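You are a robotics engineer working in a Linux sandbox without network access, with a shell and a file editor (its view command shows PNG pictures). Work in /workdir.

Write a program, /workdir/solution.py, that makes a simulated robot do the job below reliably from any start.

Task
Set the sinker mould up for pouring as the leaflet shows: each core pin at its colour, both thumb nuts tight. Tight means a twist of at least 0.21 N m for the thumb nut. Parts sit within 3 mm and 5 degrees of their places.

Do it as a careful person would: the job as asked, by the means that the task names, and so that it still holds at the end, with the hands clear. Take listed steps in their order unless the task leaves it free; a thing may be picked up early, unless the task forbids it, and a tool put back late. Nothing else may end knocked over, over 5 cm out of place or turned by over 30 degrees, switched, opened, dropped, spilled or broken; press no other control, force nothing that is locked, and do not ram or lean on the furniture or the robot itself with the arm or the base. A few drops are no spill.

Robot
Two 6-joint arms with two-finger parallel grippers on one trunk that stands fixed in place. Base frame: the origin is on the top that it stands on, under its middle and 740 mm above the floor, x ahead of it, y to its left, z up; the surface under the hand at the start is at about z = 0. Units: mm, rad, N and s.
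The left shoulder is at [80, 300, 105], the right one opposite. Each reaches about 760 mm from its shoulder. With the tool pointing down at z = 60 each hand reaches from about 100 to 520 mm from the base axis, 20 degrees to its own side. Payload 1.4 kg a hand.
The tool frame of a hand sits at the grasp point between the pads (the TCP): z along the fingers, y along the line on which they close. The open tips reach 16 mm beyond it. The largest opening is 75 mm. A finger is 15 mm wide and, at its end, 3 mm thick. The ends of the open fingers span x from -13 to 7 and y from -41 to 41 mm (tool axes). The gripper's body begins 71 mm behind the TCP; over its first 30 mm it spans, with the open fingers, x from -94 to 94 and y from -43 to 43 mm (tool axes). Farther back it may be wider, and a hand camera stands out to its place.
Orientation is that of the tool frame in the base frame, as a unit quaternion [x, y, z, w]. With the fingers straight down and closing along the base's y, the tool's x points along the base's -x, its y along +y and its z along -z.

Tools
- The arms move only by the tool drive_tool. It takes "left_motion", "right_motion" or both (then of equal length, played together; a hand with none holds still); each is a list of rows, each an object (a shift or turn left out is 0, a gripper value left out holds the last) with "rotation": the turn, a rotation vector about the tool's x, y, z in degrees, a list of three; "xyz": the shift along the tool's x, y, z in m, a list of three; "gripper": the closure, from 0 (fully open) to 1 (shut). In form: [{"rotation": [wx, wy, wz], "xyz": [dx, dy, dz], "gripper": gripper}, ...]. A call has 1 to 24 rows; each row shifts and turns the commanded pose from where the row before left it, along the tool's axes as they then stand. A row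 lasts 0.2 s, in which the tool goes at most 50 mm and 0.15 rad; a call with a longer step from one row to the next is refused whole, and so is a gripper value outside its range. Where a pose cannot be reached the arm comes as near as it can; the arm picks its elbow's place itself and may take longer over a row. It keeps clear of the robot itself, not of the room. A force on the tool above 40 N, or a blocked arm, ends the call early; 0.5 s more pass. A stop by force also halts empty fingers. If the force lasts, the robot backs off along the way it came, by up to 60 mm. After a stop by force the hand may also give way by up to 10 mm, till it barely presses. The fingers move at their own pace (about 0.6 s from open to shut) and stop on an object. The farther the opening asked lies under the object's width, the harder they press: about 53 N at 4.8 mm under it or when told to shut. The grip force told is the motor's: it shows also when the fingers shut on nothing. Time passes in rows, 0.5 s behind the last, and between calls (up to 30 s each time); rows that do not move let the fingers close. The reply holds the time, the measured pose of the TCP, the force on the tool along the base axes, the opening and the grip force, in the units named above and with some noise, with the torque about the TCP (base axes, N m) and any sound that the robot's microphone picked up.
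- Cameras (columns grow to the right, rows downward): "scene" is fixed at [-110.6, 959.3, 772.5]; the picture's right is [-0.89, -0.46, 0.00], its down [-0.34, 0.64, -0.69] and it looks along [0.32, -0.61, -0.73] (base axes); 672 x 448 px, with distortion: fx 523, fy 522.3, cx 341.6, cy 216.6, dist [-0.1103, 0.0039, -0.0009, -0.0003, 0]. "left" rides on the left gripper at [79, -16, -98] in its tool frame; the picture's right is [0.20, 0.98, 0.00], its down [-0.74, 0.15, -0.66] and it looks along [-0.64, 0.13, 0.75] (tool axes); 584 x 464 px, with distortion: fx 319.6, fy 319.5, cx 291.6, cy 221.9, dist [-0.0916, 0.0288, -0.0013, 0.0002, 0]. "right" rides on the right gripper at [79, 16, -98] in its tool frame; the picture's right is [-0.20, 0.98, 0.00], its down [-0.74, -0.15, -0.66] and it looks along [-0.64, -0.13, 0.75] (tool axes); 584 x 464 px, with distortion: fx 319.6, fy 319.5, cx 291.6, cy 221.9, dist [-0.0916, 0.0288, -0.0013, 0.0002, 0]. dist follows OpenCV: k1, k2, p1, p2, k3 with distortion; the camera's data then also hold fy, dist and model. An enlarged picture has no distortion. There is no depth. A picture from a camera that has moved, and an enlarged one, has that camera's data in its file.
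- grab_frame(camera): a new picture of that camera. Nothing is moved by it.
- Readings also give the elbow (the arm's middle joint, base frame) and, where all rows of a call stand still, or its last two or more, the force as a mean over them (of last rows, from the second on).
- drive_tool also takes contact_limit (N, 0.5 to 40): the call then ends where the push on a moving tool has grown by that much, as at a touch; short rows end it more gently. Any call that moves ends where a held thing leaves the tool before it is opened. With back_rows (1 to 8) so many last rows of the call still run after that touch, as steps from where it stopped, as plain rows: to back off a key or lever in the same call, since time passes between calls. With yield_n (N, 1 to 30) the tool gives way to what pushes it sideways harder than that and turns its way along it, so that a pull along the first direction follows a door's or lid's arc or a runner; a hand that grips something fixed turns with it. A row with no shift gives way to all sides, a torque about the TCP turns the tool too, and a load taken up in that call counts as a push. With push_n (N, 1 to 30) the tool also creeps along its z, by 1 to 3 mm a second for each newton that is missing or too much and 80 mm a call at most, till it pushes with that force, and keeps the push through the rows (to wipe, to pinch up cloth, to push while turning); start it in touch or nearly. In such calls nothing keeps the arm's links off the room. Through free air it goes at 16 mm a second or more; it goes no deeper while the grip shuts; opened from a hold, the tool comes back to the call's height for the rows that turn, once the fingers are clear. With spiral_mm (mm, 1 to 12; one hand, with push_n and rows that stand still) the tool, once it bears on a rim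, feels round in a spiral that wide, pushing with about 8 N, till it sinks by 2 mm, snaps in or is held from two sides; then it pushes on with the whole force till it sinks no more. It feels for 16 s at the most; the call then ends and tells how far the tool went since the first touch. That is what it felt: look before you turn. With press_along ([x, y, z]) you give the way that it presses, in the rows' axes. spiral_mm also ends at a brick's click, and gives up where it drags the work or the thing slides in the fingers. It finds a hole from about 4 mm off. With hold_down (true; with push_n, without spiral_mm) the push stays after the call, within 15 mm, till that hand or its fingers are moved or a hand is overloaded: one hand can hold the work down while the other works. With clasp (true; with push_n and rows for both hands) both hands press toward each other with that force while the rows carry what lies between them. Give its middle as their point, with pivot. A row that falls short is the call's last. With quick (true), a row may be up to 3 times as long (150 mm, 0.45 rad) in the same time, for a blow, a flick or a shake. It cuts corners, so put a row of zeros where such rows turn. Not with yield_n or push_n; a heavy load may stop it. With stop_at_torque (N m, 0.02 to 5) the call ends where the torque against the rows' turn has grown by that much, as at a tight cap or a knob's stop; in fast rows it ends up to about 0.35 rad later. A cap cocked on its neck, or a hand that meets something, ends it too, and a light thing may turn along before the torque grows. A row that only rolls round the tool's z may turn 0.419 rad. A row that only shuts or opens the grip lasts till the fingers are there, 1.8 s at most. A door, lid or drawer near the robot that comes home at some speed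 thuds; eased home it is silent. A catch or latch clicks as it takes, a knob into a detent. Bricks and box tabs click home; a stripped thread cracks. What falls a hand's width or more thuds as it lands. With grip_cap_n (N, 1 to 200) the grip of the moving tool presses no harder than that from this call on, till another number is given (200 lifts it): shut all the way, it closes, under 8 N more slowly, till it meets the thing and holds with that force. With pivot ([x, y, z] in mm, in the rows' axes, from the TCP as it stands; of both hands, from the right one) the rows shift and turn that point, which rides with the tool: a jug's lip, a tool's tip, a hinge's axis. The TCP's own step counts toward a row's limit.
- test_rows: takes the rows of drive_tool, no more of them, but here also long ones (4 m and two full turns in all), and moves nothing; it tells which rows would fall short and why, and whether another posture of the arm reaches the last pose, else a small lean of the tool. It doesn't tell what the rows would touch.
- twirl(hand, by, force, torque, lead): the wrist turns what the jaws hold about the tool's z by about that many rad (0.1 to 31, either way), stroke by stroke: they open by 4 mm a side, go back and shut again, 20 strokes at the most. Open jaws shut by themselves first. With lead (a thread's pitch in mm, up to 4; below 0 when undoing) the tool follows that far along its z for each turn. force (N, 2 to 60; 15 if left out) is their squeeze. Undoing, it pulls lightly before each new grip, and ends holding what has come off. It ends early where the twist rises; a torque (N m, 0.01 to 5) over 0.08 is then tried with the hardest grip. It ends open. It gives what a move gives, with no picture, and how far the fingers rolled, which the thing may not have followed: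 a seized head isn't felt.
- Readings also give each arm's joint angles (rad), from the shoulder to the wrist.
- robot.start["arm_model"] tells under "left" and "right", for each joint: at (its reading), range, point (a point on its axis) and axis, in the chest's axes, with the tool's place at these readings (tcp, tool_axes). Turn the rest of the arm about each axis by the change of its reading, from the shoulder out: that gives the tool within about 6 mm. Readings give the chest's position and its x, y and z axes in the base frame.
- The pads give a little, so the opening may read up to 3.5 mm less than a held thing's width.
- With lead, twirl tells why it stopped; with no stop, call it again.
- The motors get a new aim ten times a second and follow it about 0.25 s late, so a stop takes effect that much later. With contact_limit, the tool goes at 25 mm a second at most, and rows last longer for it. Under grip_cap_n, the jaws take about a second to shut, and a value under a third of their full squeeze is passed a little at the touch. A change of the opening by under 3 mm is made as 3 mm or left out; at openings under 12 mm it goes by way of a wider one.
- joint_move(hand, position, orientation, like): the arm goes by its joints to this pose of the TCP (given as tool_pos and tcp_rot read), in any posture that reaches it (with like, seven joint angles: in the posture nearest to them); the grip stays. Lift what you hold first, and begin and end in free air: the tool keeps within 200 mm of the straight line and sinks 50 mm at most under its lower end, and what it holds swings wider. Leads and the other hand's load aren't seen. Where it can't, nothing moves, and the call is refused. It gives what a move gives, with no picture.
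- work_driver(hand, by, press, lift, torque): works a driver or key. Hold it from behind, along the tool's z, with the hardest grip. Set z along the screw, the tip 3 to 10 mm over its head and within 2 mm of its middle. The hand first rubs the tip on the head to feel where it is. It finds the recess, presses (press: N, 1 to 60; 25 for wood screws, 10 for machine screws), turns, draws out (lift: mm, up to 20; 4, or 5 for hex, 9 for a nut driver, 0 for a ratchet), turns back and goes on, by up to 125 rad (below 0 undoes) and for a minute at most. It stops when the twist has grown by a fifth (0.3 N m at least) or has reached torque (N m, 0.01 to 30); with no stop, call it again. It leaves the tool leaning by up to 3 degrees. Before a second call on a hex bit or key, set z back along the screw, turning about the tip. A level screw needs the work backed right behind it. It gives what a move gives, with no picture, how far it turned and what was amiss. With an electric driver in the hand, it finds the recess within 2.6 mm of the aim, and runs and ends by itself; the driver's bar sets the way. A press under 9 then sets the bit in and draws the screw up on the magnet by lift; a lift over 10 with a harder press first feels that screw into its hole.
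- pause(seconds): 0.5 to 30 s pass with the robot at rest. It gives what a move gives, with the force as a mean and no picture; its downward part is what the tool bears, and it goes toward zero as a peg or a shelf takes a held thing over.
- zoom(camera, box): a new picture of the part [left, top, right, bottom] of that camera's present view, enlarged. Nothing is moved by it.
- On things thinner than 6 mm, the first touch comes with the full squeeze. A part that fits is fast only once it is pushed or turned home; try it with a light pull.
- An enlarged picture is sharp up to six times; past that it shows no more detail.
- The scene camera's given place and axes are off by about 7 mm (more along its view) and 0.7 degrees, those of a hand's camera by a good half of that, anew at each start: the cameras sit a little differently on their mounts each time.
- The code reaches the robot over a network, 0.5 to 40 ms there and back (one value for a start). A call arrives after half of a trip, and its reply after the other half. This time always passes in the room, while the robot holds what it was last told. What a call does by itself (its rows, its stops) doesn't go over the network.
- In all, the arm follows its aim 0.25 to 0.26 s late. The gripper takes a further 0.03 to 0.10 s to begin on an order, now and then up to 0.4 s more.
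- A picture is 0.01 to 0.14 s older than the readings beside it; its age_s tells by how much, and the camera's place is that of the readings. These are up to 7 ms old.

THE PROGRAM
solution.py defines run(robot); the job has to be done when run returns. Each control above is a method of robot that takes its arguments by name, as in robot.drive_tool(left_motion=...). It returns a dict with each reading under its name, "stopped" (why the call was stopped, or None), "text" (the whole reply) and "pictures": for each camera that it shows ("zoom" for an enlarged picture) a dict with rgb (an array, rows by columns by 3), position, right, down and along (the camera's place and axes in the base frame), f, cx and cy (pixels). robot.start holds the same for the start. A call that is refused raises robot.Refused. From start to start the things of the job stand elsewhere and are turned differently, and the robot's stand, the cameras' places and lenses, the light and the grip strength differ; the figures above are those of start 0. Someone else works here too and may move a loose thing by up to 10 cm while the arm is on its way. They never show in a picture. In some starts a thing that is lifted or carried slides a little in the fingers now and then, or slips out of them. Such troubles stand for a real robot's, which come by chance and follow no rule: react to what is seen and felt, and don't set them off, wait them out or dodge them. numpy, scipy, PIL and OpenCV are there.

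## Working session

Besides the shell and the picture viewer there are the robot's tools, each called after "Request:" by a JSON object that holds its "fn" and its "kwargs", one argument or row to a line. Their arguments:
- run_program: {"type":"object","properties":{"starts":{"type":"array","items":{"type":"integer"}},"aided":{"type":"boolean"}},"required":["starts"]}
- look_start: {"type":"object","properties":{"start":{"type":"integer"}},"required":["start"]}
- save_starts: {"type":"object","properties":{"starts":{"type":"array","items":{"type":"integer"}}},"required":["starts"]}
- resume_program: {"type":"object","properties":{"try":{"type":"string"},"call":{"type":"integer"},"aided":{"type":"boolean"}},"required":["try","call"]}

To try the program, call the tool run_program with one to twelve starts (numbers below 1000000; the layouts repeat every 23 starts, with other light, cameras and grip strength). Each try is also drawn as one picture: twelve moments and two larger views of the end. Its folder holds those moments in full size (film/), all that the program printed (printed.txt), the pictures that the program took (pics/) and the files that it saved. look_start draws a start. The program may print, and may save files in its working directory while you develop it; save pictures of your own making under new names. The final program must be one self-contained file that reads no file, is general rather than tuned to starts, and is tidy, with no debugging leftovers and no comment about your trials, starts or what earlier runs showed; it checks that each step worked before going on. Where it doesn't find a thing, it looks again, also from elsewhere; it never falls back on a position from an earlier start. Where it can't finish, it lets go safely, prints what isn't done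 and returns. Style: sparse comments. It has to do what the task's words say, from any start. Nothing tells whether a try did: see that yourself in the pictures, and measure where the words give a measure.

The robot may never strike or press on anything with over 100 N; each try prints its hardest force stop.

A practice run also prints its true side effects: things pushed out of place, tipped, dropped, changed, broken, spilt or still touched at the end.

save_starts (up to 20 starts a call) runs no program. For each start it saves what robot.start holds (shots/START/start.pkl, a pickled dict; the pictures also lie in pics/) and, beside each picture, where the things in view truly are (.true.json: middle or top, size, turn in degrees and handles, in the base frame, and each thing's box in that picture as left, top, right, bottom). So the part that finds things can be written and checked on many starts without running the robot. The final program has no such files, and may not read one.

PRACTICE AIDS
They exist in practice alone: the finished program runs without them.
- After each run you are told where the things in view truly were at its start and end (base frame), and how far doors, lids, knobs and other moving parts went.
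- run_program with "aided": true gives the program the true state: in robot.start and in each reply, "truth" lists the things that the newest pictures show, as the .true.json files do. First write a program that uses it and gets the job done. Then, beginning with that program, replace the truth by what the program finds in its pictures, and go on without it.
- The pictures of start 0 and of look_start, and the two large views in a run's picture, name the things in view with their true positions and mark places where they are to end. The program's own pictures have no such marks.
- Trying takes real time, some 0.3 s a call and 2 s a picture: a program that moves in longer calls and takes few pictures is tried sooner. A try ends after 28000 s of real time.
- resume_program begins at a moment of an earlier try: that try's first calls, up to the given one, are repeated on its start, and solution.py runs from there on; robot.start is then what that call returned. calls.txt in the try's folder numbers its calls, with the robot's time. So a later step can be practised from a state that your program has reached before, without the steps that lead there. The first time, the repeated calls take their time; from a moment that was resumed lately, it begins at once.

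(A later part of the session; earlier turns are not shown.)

View /workdir/tmp/m.png

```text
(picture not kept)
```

```bash
cd /workdir && cat src/10_shapes.py
```

```text
# ---------------------------------------------------------------- shapes
# A shape gives, for an eye in its own frame, rows of (point, direction) on the edges it shows.
# The mould's frame: on the table under the block, x from 10 g to 30 g, y away from the marks.

HOLES = [(-54., 13.), (54., 13.)]
STUDS = [(-72., -6.), (72., -6.)]
GROOVES = [-33., 0., 33.]
PARTING, STUD_TOP = 26., 69.
COLOURS = ('red', 'yellow', 'blue')


def line(a, b, n):
    a, b = np.array(a, float), np.array(b, float)
    along = (np.arange(n)[:, None] + 1) / (n + 1)
    return np.hstack([a + along * (b - a), np.tile(unit(b - a), (n, 1))])


def ring(r, z, n, at=(0, 0)):
    a = np.arange(n) * 2 * np.pi / n
    c, s = np.cos(a), np.sin(a)
    return np.column_stack([at[0] + r * c, at[1] + r * s, z + 0 * a, -s, c, 0 * a])


def frame(x0, x1, y0, y1, z, gap):
    corners = np.array([(x0, y0, z), (x1, y0, z), (x1, y1, z), (x0, y1, z), (x0, y0, z)])
    return np.vstack([line(a, b, max(2, int(norm(b - a) / gap)))
                      for a, b in zip(corners, corners[1:])])


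def faces_eye(E, eye):
    return (eye[0] - E[:, 0]) * E[:, 4] > (eye[1] - E[:, 1]) * E[:, 3]


def flanks(r, z0, z1, n, eye, at=(0, 0)):
    to_eye = eye[:2] - at
    half = np.arccos(min(1., r / max(norm(to_eye), 1e-6)))
    spots = [at + r * np.array([np.cos(a), np.sin(a)])
             for a in (heading(to_eye) - half, heading(to_eye) + half)]
    return np.vstack([line((*p, z0), (*p, z1), n) for p in spots])


def slab(outline, z_low, eye):
    """The silhouette of an upright prism, from the outline of its top."""
    E = outline.copy()
    E[faces_eye(E, eye), 2] = z_low
    return E


def behind(points, eye, low, high):
    """Which points a box hides from the eye."""
    ray = eye - points + 1e-9
    a, b = (low - points) / ray, (high - points) / ray
    return np.maximum(a, b).min(1) > np.maximum(0, np.minimum(a, b).max(1))


def not_behind(E, eye, boxes):
    for low, high in boxes:
        E = E[~behind(E[:, :3], eye, np.add(low, 0.4), np.add(high, -0.4))]
    return E


def turned(profile, rims, bore=0., n=36):
    """The shape of a round part, from its (radius, z) profile and the corners that show."""
    r, z = np.array(profile, float).T
    rings = [ring(r[i], z[i], n if r[i] > 3 else 10) for i in rims] + ([ring(bore, z[-1], n)] if bore else [])
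    walls = [i for i in range(len(r) - 1) if r[i] == r[i + 1]]
    steps = np.array([0.4, 1, 2, 4, 7, 11, 16])[:, None, None]

    def shape(eye):
        E = np.vstack(rings + [flanks(r[i], z[i], z[i + 1], int((z[i + 1] - z[i]) ** 0.75), eye)
                               for i in walls])
        way = E[:, :3] + steps * unit(eye - E[:, :3])
        inside = norm(way[..., :2]) < np.interp(way[..., 2], z, r, 0, 0) - 0.03
        return E[~inside.any(0)]
    return shape


PLATE = frame(-99.8, 99.8, -74.8, 34.9, 7.1, 5)
MARKS = np.vstack([frame(x - 9.05, x + 9.05, -73.45, -65.35, 8.35, 2.6) for x in GROOVES])
BOLTS = np.vstack([ring(5.25, 12.8, 10, (x, -60)) for x in (-88, 88)])
RAIL = frame(-49.8, 49.8, -55.9, -40.3, 18.7, 7)
BLOCK = np.vstack([frame(-86, 86, -27.05, 27.05, PARTING, 4)]
                  + [ring(5.15, PARTING, 16, at) for at in HOLES])
TOP_RIM = frame(-86, 86, -27, 27, 8, 4)
TOP_HOLES = np.vstack([ring(5.5, 8, 20, at) for at in HOLES] + [ring(4.8, 8, 20, at) for at in STUDS])
TOP_FACE = np.vstack([TOP_RIM, TOP_HOLES] + [ring(7., 8, 14, (x, 0)) for x in GROOVES])
PIN_BOARD = frame(-109.7, 109.7, -56.7, 56.7, 7.5, 6)
RACKS = np.vstack([frame(60, 96, -44, 44, 20, 5)] + [ring(5.5, 20, 30, (78, y)) for y in (-22, 22)]
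                  + [frame(-22.5, -12.5, y - 12.5, y + 12.5, 13, 4) for y in (-44, 0, 44)])
PEG_BOARD = frame(-112.2, 112.2, -39.7, 39.7, 9.5, 5)


def stud_edges(at, z_low, eye):
    crown = ring(3.9, STUD_TOP - 1, 20, at)
    return np.vstack([flanks(3.9, z_low, STUD_TOP - 2, 10, eye, at), crown[~faces_eye(crown, eye)]])


def open_mould(eye):
    E = [slab(PLATE, 1.1, eye), MARKS, BOLTS, RAIL, BLOCK] + [stud_edges(s, 28, eye) for s in STUDS]
    return not_behind(np.vstack(E), eye, [((-86, -27, 8), (86, 27, 26)),
                                          ((-49, -55, 8), (49, -41, 18.5))])


def shut_mould(eye):
    E = [slab(PLATE, 1.1, eye), MARKS, BOLTS, TOP_FACE + (0, 0, 34, 0, 0, 0)]
    E += [stud_edges(s, 44, eye) for s in STUDS]
    return not_behind(np.vstack(E), eye, [((-86, -27, 8), (86, 27, 42))]
                      + [((x - 7, -63, 19), (x + 7, -27, 33)) for x in GROOVES])


dowel_head = turned([(5, 0), (5, 12.7), (3.8, 14)], (1, 2))


def pin_board(eye):
    return np.vstack([slab(PIN_BOARD, 0.5, eye), RACKS])


def pegs(eye):
    """The stem and the antenna of the float kit beside the mould."""
    return np.vstack([flanks(2.5, 45, 160, 18, eye, (-82, 0)), flanks(5, 12, 55, 8, eye, (78, 0))])


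def peg_board(eye):
    return np.vstack([slab(PEG_BOARD, 0.5, eye), pegs(eye), ring(22.7, 58, 24, (-2, 0))])


def solid(x0, x1, y0, y1, z0, z1, corner=0.):
    """An upright box with rounded corners: centre, half sizes, corner radius."""
    low, high = np.array([x0, y0, z0], float), np.array([x1, y1, z1], float)
    return np.r_[(low + high) / 2, (high - low) / 2, corner]


def post(r, z0, z1, at=(0, 0)):
    return solid(at[0] - r, at[0] + r, at[1] - r, at[1] + r, z0, z1, r)


@dataclass(frozen=True)
class Grasp:
    width: float
    pinch: tuple         # the point of the tool at which the part is pinched
    along: float = 0.    # where that is on the part's z
    tilt: float = 0.
    turn: float = 0.
    play: float = 18.    # how much wider than the part the fingers come
    toll: float = 0.
    aside: bool = False  # whether it only serves to put the part down better

    @property
    def hold(self):
        """The part's pose in the tool frame."""
        return pose(DOWN @ ry(self.tilt) @ rz(self.turn), self.pinch) @ shift(0, 0, -self.along)

    @property
    def opening(self):
        return min(self.width + self.play, OPEN)


@dataclass
class Kind:
    shape: object
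    solids: list
    count: int = 1
    outline: np.ndarray = None  # edges of its top face
    skin: np.ndarray = None     # points that show its colour
    tint: str = None
    tell: object = None         # the shape of what tells it from its likes
    plain: float = 0.45         # the least score of a sighting that counts
    sure: float = 0.6           # the least score of one that ends the search
    rest: float = 0.            # height of its origin over what it rests on
    grasp: Grasp = None
    weight: float = 0.
    catches: tuple = ()         # the heights over its place at which it may catch


KINDS = {
    'mould': Kind(open_mould,
                  [solid(-100, 100, -75, 35, 0, 8), solid(-86, 86, -27, 27, 0, PARTING),
                   solid(-50, 50, -56, -40, 0, 19.5)] + [post(4, 0, STUD_TOP, at) for at in STUDS]
                  + [post(6, 0, 13, (x, -60)) for x in (-88, 88)],
                  outline=np.vstack([PLATE, MARKS]), skin=RAIL[:, :3], tint='grey'),
    'pin board': Kind(pin_board,
                      [solid(-110, 110, -57, 57, 0, 8), solid(60, 96, -44, 44, 0, 20)]
                      + [solid(-23, -12, y - 13, y + 13, 0, 13) for y in (-44, 0, 44)],
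                      outline=PIN_BOARD, skin=frame(-90, 90, -40, 40, 8, 15)[:, :3], tint='dark wood',
                      tell=lambda eye: RACKS, plain=0.6),
    'peg board': Kind(peg_board,
                      [solid(-113, 113, -40, 40, 0, 10), solid(-100, -64, -18, 18, 0, 34),
                       post(12, 0, 165, (-82, 0)), post(26, 0, 60, (-2, 0)), post(10, 0, 68, (78, 0))],
                      outline=PEG_BOARD, skin=frame(-100, 100, -30, 30, 10, 15)[:, :3], tint='dark wood',
                      tell=pegs, plain=0.72),
    'stand': Kind(None, [post(51, 0, 45)]),
    'foot': Kind(None, [solid(-36, 36, -100, 100, 0, 4), post(36, 0, 140)]),
    'top': Kind(lambda eye: TOP_FACE, [solid(-86, 86, -27, 27, -8, 8)], outline=TOP_FACE,
                skin=frame(-80, 80, -22, 22, 8, 15)[:, :3], tint='grey', tell=lambda eye: TOP_HOLES,
                plain=0.55, rest=8, grasp=Grasp(54, (0, 0, TIP + 1)), weight=3.8, catches=(43, 26, 15)),
    'dowel': Kind(turned([(3.8, -14), (5, -12.7), (5, 12.7), (3.8, 14)], (0, 1, 2, 3), n=24),
                  [post(5, -14, 14)], 2, ring(4.6, 13.5, 24), ring(2, 14, 6)[:, :3], 'grey',
                  rest=14, grasp=Grasp(10, (0, 0, TIP - 5), 9), catches=(13,)),
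    'spacer': Kind(turned([(9.35, -5), (9.95, -4.3), (9.95, 4.3), (9.35, 5)], (1, 2), bore=4.46),
                   [post(10, -5, 5)], 2, np.vstack([ring(9.8, 5, 36), ring(4.46, 5, 20)]),
                   ring(7, 5, 12)[:, :3], 'grey', lambda eye: ring(4.46, 5, 24),
                   sure=0.72, rest=5, grasp=Grasp(20, (0, 0, TIP - 2.5)), catches=(27, 10)),
    'nut': Kind(turned([(9, -7.5), (9.01, -1.71), (15.15, -1.7), (15.15, 6.4), (14, 7.5)],
                       (0, 2, 3), bore=4.3),
                [post(15.5, -7.5, 7.5)], 2, np.vstack([ring(15, 7.5, 40), ring(4.3, 7.5, 24)]),
                ring(9, 7.5, 12)[:, :3], 'yellow', lambda eye: ring(4.3, 7.5, 24),
                rest=7.5, grasp=Grasp(30.5, (0, 0, TIP - 6), 2.5), catches=(17,)),
}
KINDS.update({colour: Kind(
    turned([(5, -17), (7, -15), (7, 15), (5, 17), (shaft, 17.01), (shaft, 76)], (0, 1, 2, 3, 5), n=30),
    [post(6.5, -17, 17), post(1.8, 17, 77)], skin=np.vstack([ring(5, z, 8) for z in (-12, -4, 4, 12)])[:, :3],
    tint=colour, tell=partial(flanks, shaft, 22, 75, 25),
    rest=6.5, grasp=Grasp(13, (0, 0, TIP - 4), tilt=np.pi / 2), catches=(2,))
    for colour, shaft in zip(COLOURS, (1.05, 1.4, 1.7))})
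LYING_DOWEL = replace(KINDS['dowel'], outline=frame(-13.5, 13.5, -4.5, 4.5, 0, 1), rest=5)
BOARDS = ('peg board', 'pin board')
ROUND = ('dowel', 'spacer', 'nut')
PARTS = ('dowel', *COLOURS, 'top', 'spacer', 'nut')


@dataclass(eq=False)
class Thing:
    name: str
    T: np.ndarray
    score: float = 0.
    cov: np.ndarray = None
    placed: bool = False

    @property
    def kind(self):
        return KINDS[self.name]

    @property
    def at(self):
        return self.T[:3, 3]

    @property
    def upright(self):
        return abs(self.T[2, 2]) > 0.8

    @property
    def underside(self):
        return self.at[2] - (self.kind.rest if self.upright else self.kind.grasp.width / 2 + 15 * abs(self.T[2, 2]))

    @property
    def plain(self):
        return self.score > self.kind.plain + 0.08 * (self.name == 'dowel' and not self.upright)

    @property
    def sure(self):
        return self.score > self.kind.sure

    @property
    def span(self):
        return apply(self.T, np.vstack([hull(box) for box in self.kind.solids]))


def hull(box):
    """Points that span a solid."""
    if box[6]:
        return np.vstack([ring(box[6], box[2] + z, 12, box[:2])[:, :3] for z in (-box[5], box[5])])
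    return box[:3] + box[3:6] * list(product((-1, 1), repeat=3))


def beside(points, box):
    """How far points lie outside a solid, seen from above."""
    return (abs(points - box[:3]) - box[3:6])[..., :2].max(-1)


def beads(a, b, n, r):
    return np.column_stack([np.linspace(a, b, n), np.full(n, r)])


def rods(*parts):
    return np.vstack([beads(a, b, int(norm(np.subtract(b, a)) / 22) + 2, r) for a, b, r in parts])


def carry(T, balls):
    return np.column_stack([apply(T, balls[:, :3]), balls[:, 3]])


def balls_of(kind):
    """Balls (centre, radius) that roughly fill a kind of thing."""
    balls = []
    for box in kind.solids:
        r = box[3:6].min()
        ticks = [np.linspace(r - half, half - r, 2 * int(np.ceil((half - r) / 12)) + 1) for half in box[3:6]]
        balls += [(*box[:3] + p, r) for p in product(*ticks) if not box[6] or norm(p[:2]) < box[6] - r + 0.1]
    return np.array(balls)


# A finger, from its tip back: z, the x of its slanted edge, thickness.
FINGER = np.array([(TIP, -4, 3), (-14, -30, 7), (-35, -50, 14), (-47, -70, 19), (-55, -95, 22),
                   (-75, -95, 22)])


def finger_slice(z, side, width, n=2):
    back, thick = (np.interp(-z, -FINGER[:, 0], FINGER[:, i]) for i in (1, 2))
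    return [(x, side * (width / 2 + y), z) for x in np.linspace(back, 7, n) for y in (0, thick)]


def hand_bodies(width, own_view):
    """Convex bodies that make up the hand, in the tool frame."""
    bodies = [finger_slice(a, side, width) + finger_slice(b, side, width)
              for a, b in zip(FINGER[:, 0], FINGER[1:, 0]) for side in (-1, 1)]
    bodies.append(hull(solid(-96, 10, -48, 48, -103, -71)))
    return bodies if own_view else bodies + [hull(solid(-80, 110, -40, 40, -190, -90))]


def fingertips(width):
    return [solid(-20, 7, *sorted(side * np.array([0.5, 5]) + side * width / 2), -30, TIP) for side in (-1, 1)]


@cache
def hand_balls(width):
    balls = [(*p, r) for back, n, r in ((0, 4, 0), (4, 3, 0), (9, 3, 0), (15, 4, 1), (23, 5, 2),
                                        (33, 6, 3), (45, 6, 4), (58, 6, 5), (68, 7, 6), (83, 4, 6))
             for side in (-1, 1) for p in finger_slice(TIP - back, side, width, n)]
    balls += [(x, y, -85, 16) for x in (-80, -44, -5) for y in (-32, 0, 32)]
    balls += [(-44, 0, z, 36) for z in (-115, -145, -175)] + [(x, 0, -124, 16) for x in (10, 35, 60)]
    return np.array(balls + [(88, y, -111, 18) for y in (-18, 18)], float)


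ROUGH_HAND = np.array([(0, 0, -15, 35), (-45, 0, -75, 62), (-44, 0, -150, 42), (30, 0, -115, 35),
                       (85, 0, -111, 36)], float)
LINK_BALLS = {1: beads((0, 0, 0), (0, 0, UPPER_ARM), 8, 44),
              2: np.vstack([(0, 0, 0, 48), (-40, 0, 20, 48), beads((-60, 0, 40), FOREARM, 7, 38)]),
              3: np.array([(-25, 0, 30, 36), (-58, 0, WRIST, 40)], float)}
POLE = np.vstack([(0, 0, 50, 45), beads((-5, 0, 85), (-140, 0, 510), 16, 26)])
FOLDED = np.array([0, -0.45, 1.6, 1.4, np.pi / 2, 0])


def arm_balls(frames):
    return np.vstack([carry(frames[link], balls) for link, balls in LINK_BALLS.items()])


# The controller keeps the hand off the pole and off each arm's foot, shoulder and upper arm.
GUARDED = [rods(((0, 0, 24), (-57, 0, 91), 50), ((5, 0, 75), (-88, 0, 294), 22)),
           rods(((0, -68, 29), (0, 68, 29), 42)), rods(((6, -8, -14), (13, 2, -8), 49)),
           rods(((5, 0, 18), (-20, 0, 198), 38))]


@cache
def guarded_hand(side, width):
    camera = rods(((88, -29, -110), (97, -16, -117), 11), ((2, -4, -127), (84, -14, -102), 13))
    body = rods(((-28, 6, -104), (-86, 0, -186), 42), ((-22, -24, -87), (-26, 24, -62), 25),
                ((-84, -25, -77), (-89, 31, -83), 20))
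    finger = rods(((3, 2, 5), (3, 25, -66), 11), ((-19, -6, -20), (-77, 13, -68), 25)) + (0, width / 2, 0, 0)
    return np.vstack([camera * (1, side, 1, 1), body, finger, finger * (1, -1, 1, 1)])
```

```bash
cd /workdir && cat src/20_vision.py
```

```text
# ---------------------------------------------------------------- pictures

OPPONENT = np.array([[.58, 1.1, .6], [.58, -1.1, .6], [.58, 0, -1.2]], np.float32)


def camera_pose(picture):
    axes = np.column_stack([picture['right'], picture['down'], picture['along']])
    return pose(Rotation.from_matrix(axes).as_matrix(), picture['position'])


def sample(image, uv):
    uv = np.clip(uv, -9999, 9999).astype(np.float32)
    if uv.ndim == 2:
        return sample(image, uv[None])[0]
    return cv2.remap(image, uv, None, cv2.INTER_LINEAR, borderMode=cv2.BORDER_REPLICATE)


def shades(rgb):
    """Log redness, blueness and brightness."""
    r, g, b = np.moveaxis(np.log(np.asarray(rgb, np.float32) + 8), -1, 0)
    return np.stack([r - g, b - (r + g) / 2, (r + g + b) / 3], -1)


def has_tint(shade, tint):
    """Tests shades that are taken relative to the table's wood."""
    red, blue, bright = np.moveaxis(shade, -1, 0)
    return {'red': (red > 0.42) & (blue > -0.3),
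            'yellow': (blue < -0.25) & (red > -0.22) & (red < 0.3),
            'blue': (blue > 0.8) & (red < -0.4),
            'grey': (blue > 0.13) & (red < 0.02),
            'brown': (blue < 0.13) & (blue > -0.25) & (red > -0.12) & (red < 0.35),
            'dark wood': (abs(blue) < 0.2) & (red > 0.02) & (red < 0.35) & (bright < -0.08),
            'wood': (abs(blue) < 0.13) & (abs(red) < 0.1)}[tint]


def edge_field(image, mask, blur):
    """Edge directions as doubled angles, of length near 1 on clear edges."""
    image = cv2.GaussianBlur(image, (0, 0), blur)
    gx, gy = cv2.Sobel(image, -1, 1, 0, scale=0.125), cv2.Sobel(image, -1, 0, 1, scale=0.125)
    xx, yy, xy = (np.einsum('ijk,ijk->ij', a, b) for a, b in ((gx, gx), (gy, gy), (gx, gy)))
    floor = 9 * np.median((xx + yy)[mask]) + 1 / blur ** 2 if mask.any() else 1.
    return (np.dstack([xx - yy, 2 * xy]) * (mask / (xx + yy + floor))[..., None]).astype(np.float32)


def doubled(n):
    return np.column_stack([n[:, 0] ** 2 - n[:, 1] ** 2, 2 * n[:, 0] * n[:, 1]])


class View:
    """A picture, with the pose of its camera and a mask of what the robot leaves open."""

    def __init__(self, picture, T, camera='scene', q=None):
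        self.rgb, self.T, self.camera, self.q = picture['rgb'], T, camera, q
        self.size = np.array(self.rgb.shape[1::-1])
        self.f = np.array([picture['f'], picture.get('fy', picture['f'])])
        self.centre = np.array([picture['cx'], picture['cy']])
        self.dist = np.array(picture.get('dist', np.zeros(5)), float)
        self.wood = np.zeros(3)
        self.open = np.ones(self.rgb.shape[:2], np.uint8)
        self.screens = []
        self.image = cv2.GaussianBlur(self.rgb.astype(np.float32), (0, 0), 0.7) @ OPPONENT
        self.grain = float(np.median(norm(self.image[::3, 2:] - self.image[::3, :-2]))) / 2

    @property
    def eye(self):
        return self.T[:3, 3]

    def project(self, points):
        P = (np.asarray(points, float) - self.eye) @ self.T[:3, :3]
        depth = np.maximum(P[..., 2], 1.)
        x, y = P[..., 0] / depth, P[..., 1] / depth
        k1, k2, p1, p2, k3 = self.dist
        r = np.minimum(x * x + y * y, 2.)
        gain = 1 + r * (k1 + r * (k2 + r * k3)) + np.clip(2 * (p1 * y + p2 * x), -0.01, 0.01)
        return np.stack([x * gain + p2 * r, y * gain + p1 * r], -1) * self.f + self.centre

    def ray(self, uv):
        K = np.array([[self.f[0], 0, self.centre[0]], [0, self.f[1], self.centre[1]], [0, 0, 1]])
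        flat = cv2.undistortPoints(np.array(uv, float).reshape(1, 1, 2), K, self.dist)
        return self.T[:3, :3] @ unit(np.append(flat, 1))

    def at_height(self, uv, z):
        ray = self.ray(uv)
        return self.eye + ray * (z - self.eye[2]) / min(ray[2], -0.02)

    def scale(self, points):
        """Pixels to the mm at these points."""
        return self.f[0] / np.maximum((points - self.eye) @ self.T[:3, 2], 1.)

    def shows(self, uv, border=3):
        shown = np.all((uv > border) & (uv < self.size - 1 - border), -1)
        u, v = uv[shown].astype(int).T
        shown[shown] = self.open[v, u] > 0
        return shown

    def steep(self, points, least=0.42):
        return unit(self.eye - points)[..., 2] > least

    def sees(self, points):
        return self.shows(self.project(points), 12) & self.steep(points)

    def copy(self):
        twin = copy(self)
        twin.open = self.open.copy()
        return twin

    def paint(self, mask, points, margin, value):
        """Fills in the convex body that these points span."""
        points = points[(points - self.eye) @ self.T[:3, 2] > 10]
        if len(points) > 1:
            outline = cv2.convexHull(np.clip(self.project(points), -2e4, 2e4).astype(np.int32))
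            cv2.fillConvexPoly(mask, outline, value)
            rim = int(2 * margin * np.median(self.scale(points)))
            cv2.polylines(mask, [outline], True, value, int(np.clip(rim, 1, 600)))

    def hide(self, points, margin):
        self.paint(self.open, points, margin, 0)

    def screen(self, T, box):
        """Notes a solid that may hide edges; a round one is turned to face the eye."""
        T = T @ shift(*box[:3])
        if box[6]:
            T = T @ pose(rz(heading(apply(inv(T), self.eye))))
        self.screens = [*self.screens, (inv(T), box[3:6] + 1)]

    def shade_map(self):
        return shades(cv2.GaussianBlur(self.rgb, (0, 0), 1.2)) - self.wood.astype(np.float32)

    def shade(self, points):
        uv = self.project(points)
        shown = self.shows(uv)
        return shades(np.median(sample(self.rgb, uv[shown] if shown.any() else uv), 0)) - self.wood

    def blobs(self, tint, z, smallest, largest):
        """Centre and long axis, at height z, of each patch of that tint and area."""
        mask = has_tint(self.shade_map(), tint)
        n, labels, stats, centres = cv2.connectedComponentsWithStats(mask * self.open)
        for i in range(1, n):
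            if stats[i, 4] < 12:
                continue
            centre = self.at_height(centres[i], z)
            if smallest < stats[i, 4] / self.scale(centre) ** 2 < largest:
                spread = np.cov(np.nonzero(labels == i)[::-1])
                yield centre, self.at_height(centres[i] + np.linalg.eigh(spread)[1][:, 1], z) - centre

    def trace(self, shape, T):
        """Points on the edges of a shape, with their pixels and the normals there."""
        E = shape(apply(inv(T), self.eye))
        points = apply(T, E[:, :3])
        uv = self.project(points)
        along = unit(self.project(apply(T, E[:, :3] + 0.1 * E[:, 3:])) - uv)
        for into, half in self.screens:
            uv[behind(apply(into, points), apply(into, self.eye), -half, half)] = -9999
        return E[:, :3], uv, along[:, ::-1] * (1, -1)

    def edges_near(self, uv, normal, reach):
        """Offsets and strengths (0 to 1) of the edges that cross each normal."""
        steps = np.arange(-np.ceil(reach) - 2, np.ceil(reach) + 2.1, 0.5)
        spots = uv[:, None] + steps[:, None] * normal[:, None]
        along = (normal[:, ::-1] * (1, -1))[:, None]
        profile = sum(sample(self.image, spots + k * along) for k in (-1.6, 0, 1.6)) / 3
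        slope = norm(profile[:, 4:] - profile[:, :-4]) / 2
        a, b, c = slope[:, :-2], slope[:, 1:-1], slope[:, 2:]
        peak = (b >= a) & (b > c)
        offset = steps[3:-3] + peak * 0.25 * (a - c) / np.minimum(a - 2 * b + c, -1e-6)
        return offset, peak * b * b / (b * b + (1.6 * self.grain + 0.6) ** 2)


def fit(view, shape, T, expected, doubt, reach):
    """Draws a shape onto the picture's edges. Gives its pose, a score and its covariance."""
    prior = np.linalg.inv(doubt)
    scale = view.scale(T[:3, 3])
    sharp = max(0.6, 0.13 * scale)
    for span in np.geomspace(max(reach, 3 * sharp), 3 * sharp, 3):
        points, uv, normal = view.trace(shape, T)
        shown = view.shows(uv)
        if shown.sum() < 12:
            return expected, 0., doubt
        points, uv, normal = points[shown], uv[shown], normal[shown]
        offsets, strengths = view.edges_near(uv, normal, span)
        P = apply(T, points)
        slide = np.column_stack([((view.project(P + d) - uv) * normal).sum(1) * 100
                                 for d in np.eye(3) * 0.01])
        J = np.hstack([slide, np.cross(P - T[:3, 3], slide)])
        rows, start, step = np.arange(len(uv)), T, np.zeros(6)
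        for width in np.geomspace(span / 1.5, span / 3, 3):
            gaps = offsets - (J @ step)[:, None]
            weights = strengths * np.exp(-0.5 * (gaps / width) ** 2)
            best = weights.argmax(1)
            weighted = J.T * weights[rows, best] / sharp ** 2
            cov = np.linalg.inv(weighted @ J + prior)
            step += cov @ (weighted @ gaps[rows, best] - prior @ between(expected, T))
            T = moved(start, step)
    return T, weights[rows, best].sum() / max(len(rows), 0.4 * len(shown)), cov


def clarity(view, shape, T):
    """How well the picture's edges bear out what it shows of a shape."""
    _, uv, normal = view.trace(shape, T)
    shown = view.shows(uv)
    if shown.sum() < 6:
        return 0.3
    sharp = max(0.9, 0.25 * view.scale(T[:3, 3]))
    offsets, strengths = view.edges_near(uv[shown], normal[shown], 2 * sharp)
    return (strengths * np.exp(-0.5 * (offsets / sharp) ** 2)).max(1).mean()


def spread(level, height, tilt, turn):
    return np.diag(np.square([level, level, height, tilt, tilt, turn]))


def locate(view, name, T, doubt, reach, turns=(0.,), shape=None):
    """Finds a thing within reach of the pose T."""
    shape, tell = (shape, None) if shape else (KINDS[name].shape, KINDS[name].tell)
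    scale = view.scale(T[:3, 3])
    step = max(1., reach * scale / 22, 0.3 * scale)
    field = edge_field(view.image, view.open > 0, max(1., 0.6 * step))
    ticks = np.arange(0, reach * scale + step, step)
    shifts = np.array(list(product(np.r_[-ticks[:0:-1], ticks], repeat=2)), np.float32)
    middle = view.project(T[:3, 3])
    guesses = []
    for turn in turns:
        guess = moved(T, (0, 0, 0, 0, 0, turn))
        _, uv, normal = view.trace(shape, guess)
        spots = np.clip(uv, -9999, 9999).astype(np.float32)[:, None] + shifts
        match = np.einsum('ijk,ik->j', cv2.remap(field, spots, None, cv2.INTER_NEAREST),
                          doubled(normal))
        for _ in range(3):
            i = match.argmax()
            swing = rot(np.cross(view.ray(middle), view.ray(middle + shifts[i])))
            guesses.append((match[i], pose(swing, view.eye - swing @ view.eye) @ guess))
            match[norm(shifts - shifts[i]) < 2.5 * step] = -np.inf
    guesses.sort(key=lambda g: -g[0])
    fits = [Thing(name, *fit(view, shape, g, T, doubt, 3 * step)) for _, g in guesses[:5]]
    for thing in fits if tell else ():
        thing.score = np.sqrt(thing.score * clarity(view, tell, thing.T))
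    return max(fits, key=lambda thing: thing.score)


def outlines(view, kind, area, cell, turns, least):
    """Poses at which the top face of a kind of thing matches the picture, best first."""
    z = kind.rest + kind.outline[:, 2].mean()
    shown = area[view.shows(view.project(area + z * UP), 0)]
    if len(shown) < 4:
        return []
    low, high = shown.min(0) - 30, shown.max(0) + 30
    x, y = np.meshgrid(np.arange(low[0], high[0], cell), np.arange(low[1], high[1], cell))
    uv = view.project(np.dstack([x, y, z + 0 * x]))
    smooth = cv2.GaussianBlur(view.image, (0, 0), max(0.3, 0.4 * cell * np.median(view.scale(shown))))
    field = edge_field(sample(smooth, uv), view.shows(uv), 1.)
    half = int(norm(kind.outline[:, :2]).max() / cell) + 2
    scores = []
    for turn in turns:
        u, v, _ = np.round(kind.outline[:, :3] @ rz(turn).T / cell + half).astype(int).T
        kernel = np.zeros((2 * half + 1, 2 * half + 1, 2), np.float32)
        np.add.at(kernel, (v, u), -doubled(kind.outline[:, 3:] @ rz(turn).T) / len(u))
        scores.append(sum(cv2.filter2D(field[..., i], -1, kernel[..., i],
                                       borderType=cv2.BORDER_CONSTANT) for i in (0, 1)))
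    best, which = np.max(scores, 0), np.argmax(scores, 0)
    peaks = np.argwhere((best > least) & (best == ndimage.maximum_filter(best, 9)))
    return [pose(rz(turns[which[i, j]]), (x[i, j], y[i, j], kind.rest))
            for i, j in sorted(peaks, key=lambda p: -best[p[0], p[1]])[:150]]


def looks_right(view, name, T):
    kind = KINDS[name]
    on_side = name == 'dowel' and abs(T[2, 2]) < 0.5
    skin = line((-5, 0, -12), (-5, 0, 12), 6)[:, :3] if on_side else kind.skin
    return bool(has_tint(view.shade(apply(T, skin)), kind.tint))


def on_table(view, name, T):
    """Whether wood shows round a thing, unlike round the drawings on a leaflet."""
    reach = KINDS[name].solids[0][3:6].max() + 15
    uv = view.project(ring(reach, 0, 40, T[:2, 3])[:, :3])
    wood = has_tint(shades(sample(view.rgb, uv)) - view.wood, 'brown')[view.shows(uv)]
    return wood.sum() > 0.3 * len(wood)


def find_large(view, name, area):
    """The best match for a board, the mould or its top half; or None."""
    whole = 2 * np.pi if name == 'mould' else np.pi
    guesses = [T for T in outlines(view, KINDS[name], area, 3., np.arange(0, whole, 0.05), 0.15)
               if looks_right(view, name, T) and on_table(view, name, T)][:7]
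    if name != 'mould':
        guesses += [T @ pose(rz(np.pi)) for T in guesses]
    found = [locate(view, name, T, spread(20, 3, 0.015, 0.1), 8, (-0.03, 0, 0.03)) for T in guesses]
    # In doubt, a board is taken to face the worker's side of the table.
    return max(found, key=lambda thing: thing.score + 0.1 * thing.T[0, 0] * (name in BOARDS), default=None)


def find_leaning_top(view, area):
    """The best match for a top half that has fallen on something; or None."""
    guesses = [T for z in (18, 30, 45)
               for T in outlines(view, replace(KINDS['top'], rest=z), area, 3., np.arange(0, np.pi, 0.05), 0.1)[:5]]
    slants = [pose(ry(pitch) @ rx(roll) @ rz(turn)) for turn in (0, np.pi)
              for pitch, roll in ((0, 0), (-0.17, 0), (0.17, 0), (-0.35, 0), (0.35, 0), (0, -0.35), (0, 0.35))]
    found = [locate(view, 'top', T @ slant, spread(20, 15, 0.15, 0.1), 25, np.arange(-0.1, 0.11, 0.04))
             for T in guesses if looks_right(view, 'top', T) for slant in slants]
    found = [top for top in found if top.score > 0.7 and unit(view.eye - top.at) @ top.T[:3, 2] > 0.35]
    return max(found, key=lambda thing: thing.score, default=None)


def pitched(view, pin, levels):
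    """A pin at the slope that fits best, its handle as high as it is or on a level near that."""
    axis, uv = unit(pin.T[:3, 2] * (1, 1, 0)), view.project(pin.at)
    levels = {round(z) for z in (pin.underside, *levels) if abs(z - pin.underside) < 11}
    poses = [lying(axis + slope * UP, view.at_height(uv, level + pin.kind.rest + 15 * abs(slope)))
             for level in levels for slope in np.arange(-0.2 * (level > 4), 0.33, 0.05)]
    return max((locate(view, pin.name, T, spread(5, 0.05, 0.01, 0.03), 4, (-0.02, 0, 0.02)) for T in poses),
               key=lambda thing: thing.score - 0.1 * abs(thing.T[2, 2]))


def find_lying_dowels(view, area):
    guesses = [lying(axis, centre - 3 * UP) for centre, axis in view.blobs('grey', 8, 50, 450)]
    matches = (lying(T[:3, 0], T[:3, 3])
               for T in outlines(view, LYING_DOWEL, area, 1.2, np.arange(0, np.pi, 0.16), 0.28))
    guesses += islice((T for T in matches if looks_right(view, 'dowel', T)), 12)
    found = [locate(view, 'dowel', T, spread(10, 0.5, 0.01, 0.3), 6, np.arange(-0.6, 0.61, 0.12)) for T in guesses]
    return [thing for thing in found if view.shows(view.project(thing.span)).mean() > 0.8]


def find_small(view, area):
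    """Dowels, core pins, spacers and nuts."""
    found = find_lying_dowels(view, area)
    for name in ROUND:
        found += [locate(view, name, T, spread(10, 0.5, 0.01, 0.01), 2)
                  for T in outlines(view, KINDS[name], area, 0.8, [0.], 0.35)[:12] if looks_right(view, name, T)]
    for colour in COLOURS:
        for centre, axis in view.blobs(colour, 6.5, 150, 900):
            found += [locate(view, colour, lying(way * unit(axis) + slope * UP, centre),
                             spread(10, 1, 0.04, 0.3), 5, np.arange(-0.4, 0.41, 0.04))
                      for way in (-1, 1) for slope in (0, 0.14)]
    return [thing for thing in found if looks_right(view, thing.name, thing.T)]
```

```bash
cd /workdir && cat src/50_eyes.py
```

```text
# ---------------------------------------------------------------- looking

SPOTS = GRID[20:86:2, ::2].reshape(-1, 3)  # where parts are looked for
MOULD_SPAN = np.array([(x, y, z) for x in (-85, 0, 85) for y, z in ((-72, 8), (27, 26))], float)


class Eyes:
    def __init__(self, robot, rig):
        self.robot, self.rig = robot, rig
        self.lenses = robot.start['pictures']
        self.woods = {camera: [] for camera in self.lenses}
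        for camera, picture in self.lenses.items():
            self.note_wood(self.view(camera, picture))

    def note_wood(self, view):
        uv = view.project(SPOTS[abs(SPOTS[:, 1]) < 550])
        uv = uv[view.shows(uv)]
        woods = self.woods[view.camera]
        if len(uv) > 60:
            shade = shades(sample(view.rgb, uv))
            woods.append(np.median(shade[shade[:, 1] < np.percentile(shade[:, 1], 15) + 0.12], 0))
        view.wood = np.median(woods, 0)

    def view(self, camera, picture, q=None):
        q = self.rig.arms[camera].q if camera in SIDES and q is None else q
        view = View(picture, self.rig.camera(camera, q), camera, q)
        if self.woods[camera]:
            view.wood = np.median(self.woods[camera], 0)
        for arm in self.rig.arms.values():
            own = arm.name == camera
            frames = arm.frames(q if own else arm.q)
            for body in hand_bodies(arm.width, own):
                view.hide(apply(frames[-1], body), 1.5 if own else 12)
            for ball in arm_balls(frames):
                view.hide(np.array([ball[:3], ball[:3]]), ball[3])
        view.hide(POLE[:, :3], 25)
        return view

    def wide(self, camera):
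        view = self.view(camera, self.robot.grab_frame(camera=camera)['pictures'][camera])
        self.note_wood(view)
        return view

    def finder(self, camera, q=None):
        """The camera's field of view, without taking a picture."""
        return self.view(camera, self.lenses[camera], q)

    def zoom(self, finder, middle, times):
        size = np.ceil(finder.size / np.clip(times, 1.05, 6))
        corner = np.round(np.clip(middle - size / 2, 0, finder.size - size))
        reply = self.robot.zoom(camera=finder.camera, box=[int(v) for v in (*corner, *corner + size)])
        return self.view(finder.camera, reply['pictures']['zoom'])

    def close(self, camera, points, margin):
        """An enlarged view of these points and a margin round them."""
        finder = self.finder(camera)
        uv, rim = finder.project(points), margin * finder.scale(points.mean(0))
        low, high = (np.clip(v, 0, finder.size) for v in (uv.min(0) - rim, uv.max(0) + rim))
        return self.zoom(finder, (low + high) / 2, (finder.size / (high - low + 1)).min())

    def tiles(self, wide, weights):
        """Enlarged views that cover the weighted spots, the likeliest first."""
        weights = weights * wide.sees(SPOTS)
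        if not weights.any():
            return
        times = np.clip(1.8 / np.average(wide.scale(SPOTS), weights=weights), 1.5, 6)
        half, uv = wide.size / times / 2, wide.project(SPOTS)
        ticks = [np.linspace(h, s - h, int(np.ceil((times - 1) / step)) + 1)
                 for h, s, step in zip(half, wide.size, (0.85, 0.8))]
        tiles = [(weights[np.all(abs(uv - middle) < 0.85 * half, 1)].sum(), middle) for middle in product(*ticks)]
        for gain, middle in sorted(tiles, reverse=True):
            if gain > 0.015 * weights.sum():
                yield self.zoom(wide, np.array(middle), times)


def lookouts(arm):
    """Postures from which the hand's camera looks down on the table."""
    low, high = [-2., -0.8, 0.5, 0.7, 0.55, -1.95], [2., 0.9, 2.4, 1.48, 2.59, 1.95]
    postures = np.random.default_rng(0).uniform(low, high, (8000, 6))
    postures[::2, 3] = high[3]
    return [q for q in postures if 110 < arm.tool(q)[2, 3] < 380
            and arm.camera(q)[2, :3] @ (0, -0.3, 0.95) < -0.68]


class Scout:
    """Moves the arms through free air, calibrates them and finds things."""

    def __init__(self, robot):
        self.robot = robot
        self.rig, self.world = Rig(robot), World()
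        self.eyes = Eyes(robot, self.rig)
        self.arms = list(self.rig.arms.values())
        self.lookouts = {arm: lookouts(arm) for arm in self.arms}
        self.feet = {arm: Thing('foot', arm.base) for arm in self.arms}
        self.world.things += self.feet.values()
        self.ready = []
        self.mould = None
        self.spilt = False  # whether a part has been let fall

    @property
    def shut(self):
        return any(top.placed for top in self.world.named('top'))

    def other(self, arm):
        return self.arms[arm is self.arms[0]]

    def room(self, arm, skip=(), slack=0.):
        return Room(self.world, arm, self.other(arm), skip, slack)

    def margin(self, arm):
        return 18 if arm in self.ready else 32

    def go(self, arm, q, width=None, slack=0.):
        for room in (self.room(arm, slack=more) for more in SLACKS if more >= slack):
            path = route(room, q, max(arm.width, width or 0), self.margin(arm))
            # Only an arm that stands where the map shows no room may take it less strictly.
            if path or room.at(arm.q, arm.width) > 0:
                break
        if path is None:
            raise Trouble('no clear way')
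        if arm.drift > 200:
            arm.jump(raised(arm, arm.q, arm.tool()[2, 3] + 8))
        arm.follow(path, 0.5 if arm.load else 0.75, width)
        if abs(arm.q - q).max() > 0.12:
            arm.drift = np.inf
            raise Trouble('the arm fell short')

    def go_to_best(self, arm, gain):
        """Goes to the lookout whose view gains most; tells whether there was one."""
        def rating(q, view):
            view.T, view.q, way = arm.camera(q), q, abs(q - arm.q).max()
            return gain(view) * (way > 0.15) / (1 + 0.12 * way)

        finder, room = self.eyes.finder(arm.name), self.room(arm)
        rated = sorted(((rating(q, finder), q) for q in self.lookouts[arm]), key=lambda r: -r[0])
        clear = (q for worth, q in rated if worth > 0 and room.at(q, arm.width) > self.margin(arm))
        for q in sorted(islice(clear, 15), key=lambda q: -rating(q, self.eyes.finder(arm.name, q)))[:5]:
            with suppress(Trouble):
                self.go(arm, q)
                return True
        return False

    def rest(self, arm):
        """Folds an arm up out of the way."""
        for swing in (-1., -0.5, 0., 0.2):
            q = np.r_[swing, FOLDED[1:]]
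            if abs(arm.q - q).max() < 0.12:
                return
            if swing > 0 or self.room(arm).at(q, arm.width) > self.margin(arm):
                with suppress(Trouble):
                    self.go(arm, q)
                    return

    def hide_things(self, view, things, margin=2.):
        view = view.copy()
        for thing in things:
            for box in thing.kind.solids:
                view.hide(apply(thing.T, hull(box)), margin)
        return view

    def view_of(self, camera, thing, margin):
        """An enlarged view of a thing, that knows what may stand in front of it."""
        view, arm = self.eyes.close(camera, thing.span, margin), self.rig.arms.get(camera)
        balls = carry(thing.T, balls_of(thing.kind))
        for fixture, box in self.world.fixtures(thing):
            if np.all(beside(apply(inv(fixture.T), balls[:, :3]), box) > balls[:, 3] + 1):
                view.screen(fixture.T, box)
        if arm and arm.load and thing.name in ROUND:
            view.paint(view.open, thing.span, 3, 1)
            for box in fingertips(arm.width):
                view.screen(arm.tool(), box)
        return view

    def see_mould(self, view, least=0.55):
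        """The mould as it lies in this view; or None."""
        doubt = 2 * self.rig.doubt(view.camera, view.q, self.mould.at)
        reach, turn = 2.5 * np.sqrt(np.linalg.eigvalsh(doubt[:3, :3])[2]), 2 * np.sqrt(doubt[5, 5])
        view = self.hide_things(view, [t for t in self.world.named(*PARTS) if t.name != 'top' or not t.placed])
        seen = locate(view, 'mould', self.mould.T, doubt, max(reach, 4),
                      np.arange(-(turn // 0.025), turn / 0.025) * 0.025, shut_mould if self.shut else open_mould)
        return seen if seen.score > least else None

    def sight(self, view, seen):
        if seen:
            self.rig.sight(view, seen)
            self.mould.T = self.rig.mould
            for arm, foot in self.feet.items():
                foot.T = arm.base

    def find_mould(self):
        cameras = ['scene']
        for y, arm in product((250, 50, 400, 150, 0), self.arms):
            for camera in cameras:
                found = find_large(self.eyes.wide(camera), 'mould', SPOTS)
                if found and found.score > 0.47:
                    view = self.eyes.close(camera, apply(found.T, MOULD_SPAN), 50)
                    found = locate(view, 'mould', found.T, spread(20, 20, 0.05, 0.1), 10, (-0.03, 0, 0.03))
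                    if found.score > 0.6:
                        self.mould = Thing('mould', found.T, placed=True)
                        self.world.things.append(self.mould)
                        self.sight(view, found)
                        return
            spots = SPOTS[norm(SPOTS - (280, y * arm.side, 0)) < 170]
            self.go_to_best(arm, lambda finder: finder.sees(spots).mean() ** 4)
            cameras = [arm.name, 'scene']
        raise Trouble('the mould is not to be seen')

    def calibrate(self, arm):
        """Looks at the mould from the postures that tell most about the arm's errors."""
        def gain(finder):
            if not finder.sees(apply(self.mould.T, MOULD_SPAN)).all() or any(
                    abs(finder.q - q).max() < 0.35 for q in visited):
                return 0
            blur = spread(0.3, 0.3, 0.002, 0.001) * (norm(finder.eye - self.mould.at) / 250) ** 4
            H, noise = self.rig.influence(arm.name, finder.q, self.mould.at)
            return np.linalg.slogdet(np.eye(6) + np.linalg.solve(noise + blur, H @ self.rig.cov @ H.T))[1]

        visited = []
        for _ in range(16):
            if self.rig.count(arm.name) >= 7:
                self.ready += [arm] * (arm not in self.ready)
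                return
            if not self.rig.count('scene') or not visited:
                self.map(self.scene())
            self.rest(self.other(arm))
            if not self.go_to_best(arm, gain):
                unknown = GRID[(self.world.height > 100) & (norm(GRID - self.mould.at) < 400)][::5]
                self.go_to_best(arm, lambda finder: finder.sees(unknown[unknown[:, 0] < 420]).sum())
            view = self.eyes.wide(arm.name)
            seen = self.see_mould(view)
            if seen and all(abs(arm.q - q).max() > 0.2 for q in visited):
                close = self.eyes.close(arm.name, apply(seen.T, MOULD_SPAN), 30)
                self.sight(close, self.see_mould(close))
                view.T = arm.camera()
            if self.rig.count(arm.name):
                self.map(view)
            visited.append(arm.q)
        raise Trouble(f'the {arm.name} hand does not see the mould')

    def scene(self):
        """A view from the fixed camera, once that has seen the mould; or None."""
        if not self.rig.count('scene'):
            view = self.eyes.close('scene', apply(self.mould.T, MOULD_SPAN), 60)
            seen = self.see_mould(view)
            if not seen:
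                return None
            self.sight(view, seen)
        return self.eyes.wide('scene')

    def unmasked(self, view, name):
        """The view without the things that could be taken for one of that name."""
        view = self.hide_things(view, self.world.named(*{'top', 'stand', 'foot'} - {name}))
        if name in ('top', *BOARDS):
            return self.hide_things(view, self.world.named(*{'mould', 'peg board'} - {name}), 0)
        _, block, _, *posts = self.mould.kind.solids
        for box in (block, *posts):
            view.hide(apply(self.mould.T, hull(box)), 1)
        return self.hide_things(view, [thing for thing in self.world.named(*PARTS) if thing.placed])

    def examine(self, camera, guess, reach):
        """A close look at a loose part; gives it as seen, resting on what is under it."""
        name = guess.name
        view = self.view_of(camera, guess, reach + 8)
        poses, turns, tilt = [shift(*guess.at)], np.arange(-0.12, 0.13, 0.02), 0.006
        axis = unit(guess.T[:3, 2] * (1, 1, 0))
        if name in COLOURS:
            poses = [lying(way * axis + slope * UP, guess.at) for way in (1, -1) for slope in (-0.12, 0.02, 0.16)]
            tilt = 0.08
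        elif name == 'top' and guess.at[2] > 13:
            poses, tilt = [guess.T, guess.T @ pose(rz(np.pi))], 0.08
        elif name == 'top':
            poses = [pose(rz(heading(guess.T[:, 0]) + turn), guess.at) for turn in (0, np.pi)]
        elif guess.upright:
            turns = (0,)
        else:
            poses = [lying(axis, guess.at)]
        seen = max((locate(view, name, T, spread(15, 6, tilt, 0.01 + np.ptp(turns)), reach, turns) for T in poses),
                   key=lambda thing: thing.score)
        seen = self.rested(view, seen, guess, tilt)
        if name in COLOURS:
            seen = self.rested(view, pitched(view, seen, self.world.levels(seen.at)), guess, 0.01)
        seen.score *= looks_right(view, name, seen.T)
        return seen

    def rested(self, view, seen, guess, tilt):
        """The part moved along the line of sight onto what is under it."""
        grazing = norm(view.eye - seen.at) < 200 and not view.steep(seen.at, 0.6)
        sink = 2 if grazing or seen.name == 'top' else 0.05
        levels = self.world.levels(seen.at, guess) + self.world.levels(apply(seen.T, (0, 0, 20)), guess)
        drop = min((seen.underside - z for z in levels), key=abs)
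        if abs(drop) > 2 + sink + 8 / view.scale(seen.at) + 2 * np.sqrt(seen.cov[2, 2]):
            drop = min(0, seen.underside)
        spot = view.at_height(view.project(seen.at), seen.at[2] - drop)
        return locate(view, seen.name, pose(seen.T[:3, :3], spot), spread(5, sink, tilt, 0.05), 1) if drop else seen

    def rivals(self, found):
        if found.name in BOARDS:
            return [t for t in self.world.named('mould', *BOARDS) if norm(t.at - found.at) < 90]
        return [t for t in self.world.named(*PARTS)
                if norm((t.at - found.at)[:2]) < (22 if t.name == found.name else 14)]

    def note(self, found):
        """Takes a find for a loose thing, unless a better one is in its place."""
        rivals = self.rivals(found)
        if found.plain and not any(t.placed or t.score > found.score for t in rivals):
            self.world.forget(*rivals)
            self.world.things.append(found)
            self.world.thin_out(found.name)

    def refit_boards(self, view):
        for board in self.world.named(*BOARDS):
            if view.sees(apply(board.T, board.kind.outline[:, :3])).mean() > 0.3:
                seen = locate(self.unmasked(view, board.name), board.name, board.T, spread(5, 0.1, 0.001, 0.03),
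                              15, np.arange(-0.04, 0.05, 0.02), board.kind.shape)
                if seen.score > 0.6:
                    board.T = seen.T

    def map(self, view):
        """Notes the large things in a wide view, and the free room."""
        if view is None:
            return
        if view.camera in SIDES:
            self.refit_boards(view)
        for name in ('top', *BOARDS):
            if not any(t.placed or t.score > 0.78 for t in self.world.named(name)):
                found = find_large(self.unmasked(view, name), name, SPOTS)
                if found and found.plain:
                    spot = view.at_height(view.project(found.at), found.kind.rest)
                    self.note(Thing(name, pose(rz(heading(found.T[:, 0])), spot), found.score))
        if self.spilt and not any(t.placed or t.score > 0.7 for t in self.world.named('top')):
            if found := find_leaning_top(view, SPOTS[norm(SPOTS - self.mould.at) < 200]):
                self.note(found)
        self.world.carve(view)

    def fallen(self, view):
        """Parts that lie on the block or on its top half."""
        level = PARTING + 16 * self.shut
        view = self.hide_things(view, [thing for thing in self.world.named(*ROUND, *COLOURS) if thing.placed])
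        for at in STUDS:
            view.hide(apply(self.mould.T, hull(post(4, level, STUD_TOP, at))), 1)
        view.T = shift(0, 0, -level) @ view.T
        found = [replace(thing, T=shift(0, 0, level) @ thing.T)
                 for thing in find_small(view, apply(self.mould.T, TOP_RIM[:, :3] * (1, 0.5, 0)))]
        return [thing for thing in found if max(self.world.levels(thing.at)) > level - 1]

    def scan(self, view):
        finds = find_small(self.unmasked(view, ''), SPOTS) + (self.fallen(view) if self.spilt else [])
        for found in sorted(finds, key=lambda t: -t.score):
            known = any(t.placed or t.score > min(0.7, found.score - 0.1) for t in self.rivals(found))
            supported = max(self.world.levels(found.at)) > 0 or on_table(view, found.name, found.T)
            if found.score > found.kind.plain and supported and view.steep(found.at) and not known:
                self.note(self.examine(view.camera, found, 5))

    def found(self, *names):
        return all(sum(t.placed or t.sure for t in self.world.named(name)) >= KINDS[name].count
                   for name in names)

    def search(self, weights, names, looks):
        """Looks the weighted spots over from one place after another till these things are found."""
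        weights = weights.copy()
        for turn in range(looks):
            arm = self.ready[turn % len(self.ready)]
            self.rest(self.other(arm))
            if turn % 3 == 1:
                view = self.scene()
            else:
                likely = weights > 0.02 * weights.max()
                self.go_to_best(arm, lambda finder: weights[likely] @ finder.sees(SPOTS[likely]))
                view = self.eyes.wide(arm.name)
            if view:
                self.map(view)
                for tile in self.eyes.tiles(view, weights):
                    self.scan(tile)
                    if self.found(*names):
                        break
                self.world.carve(view)
                weights[view.sees(SPOTS)] *= 0.2
            if self.found(*names):
                return
```

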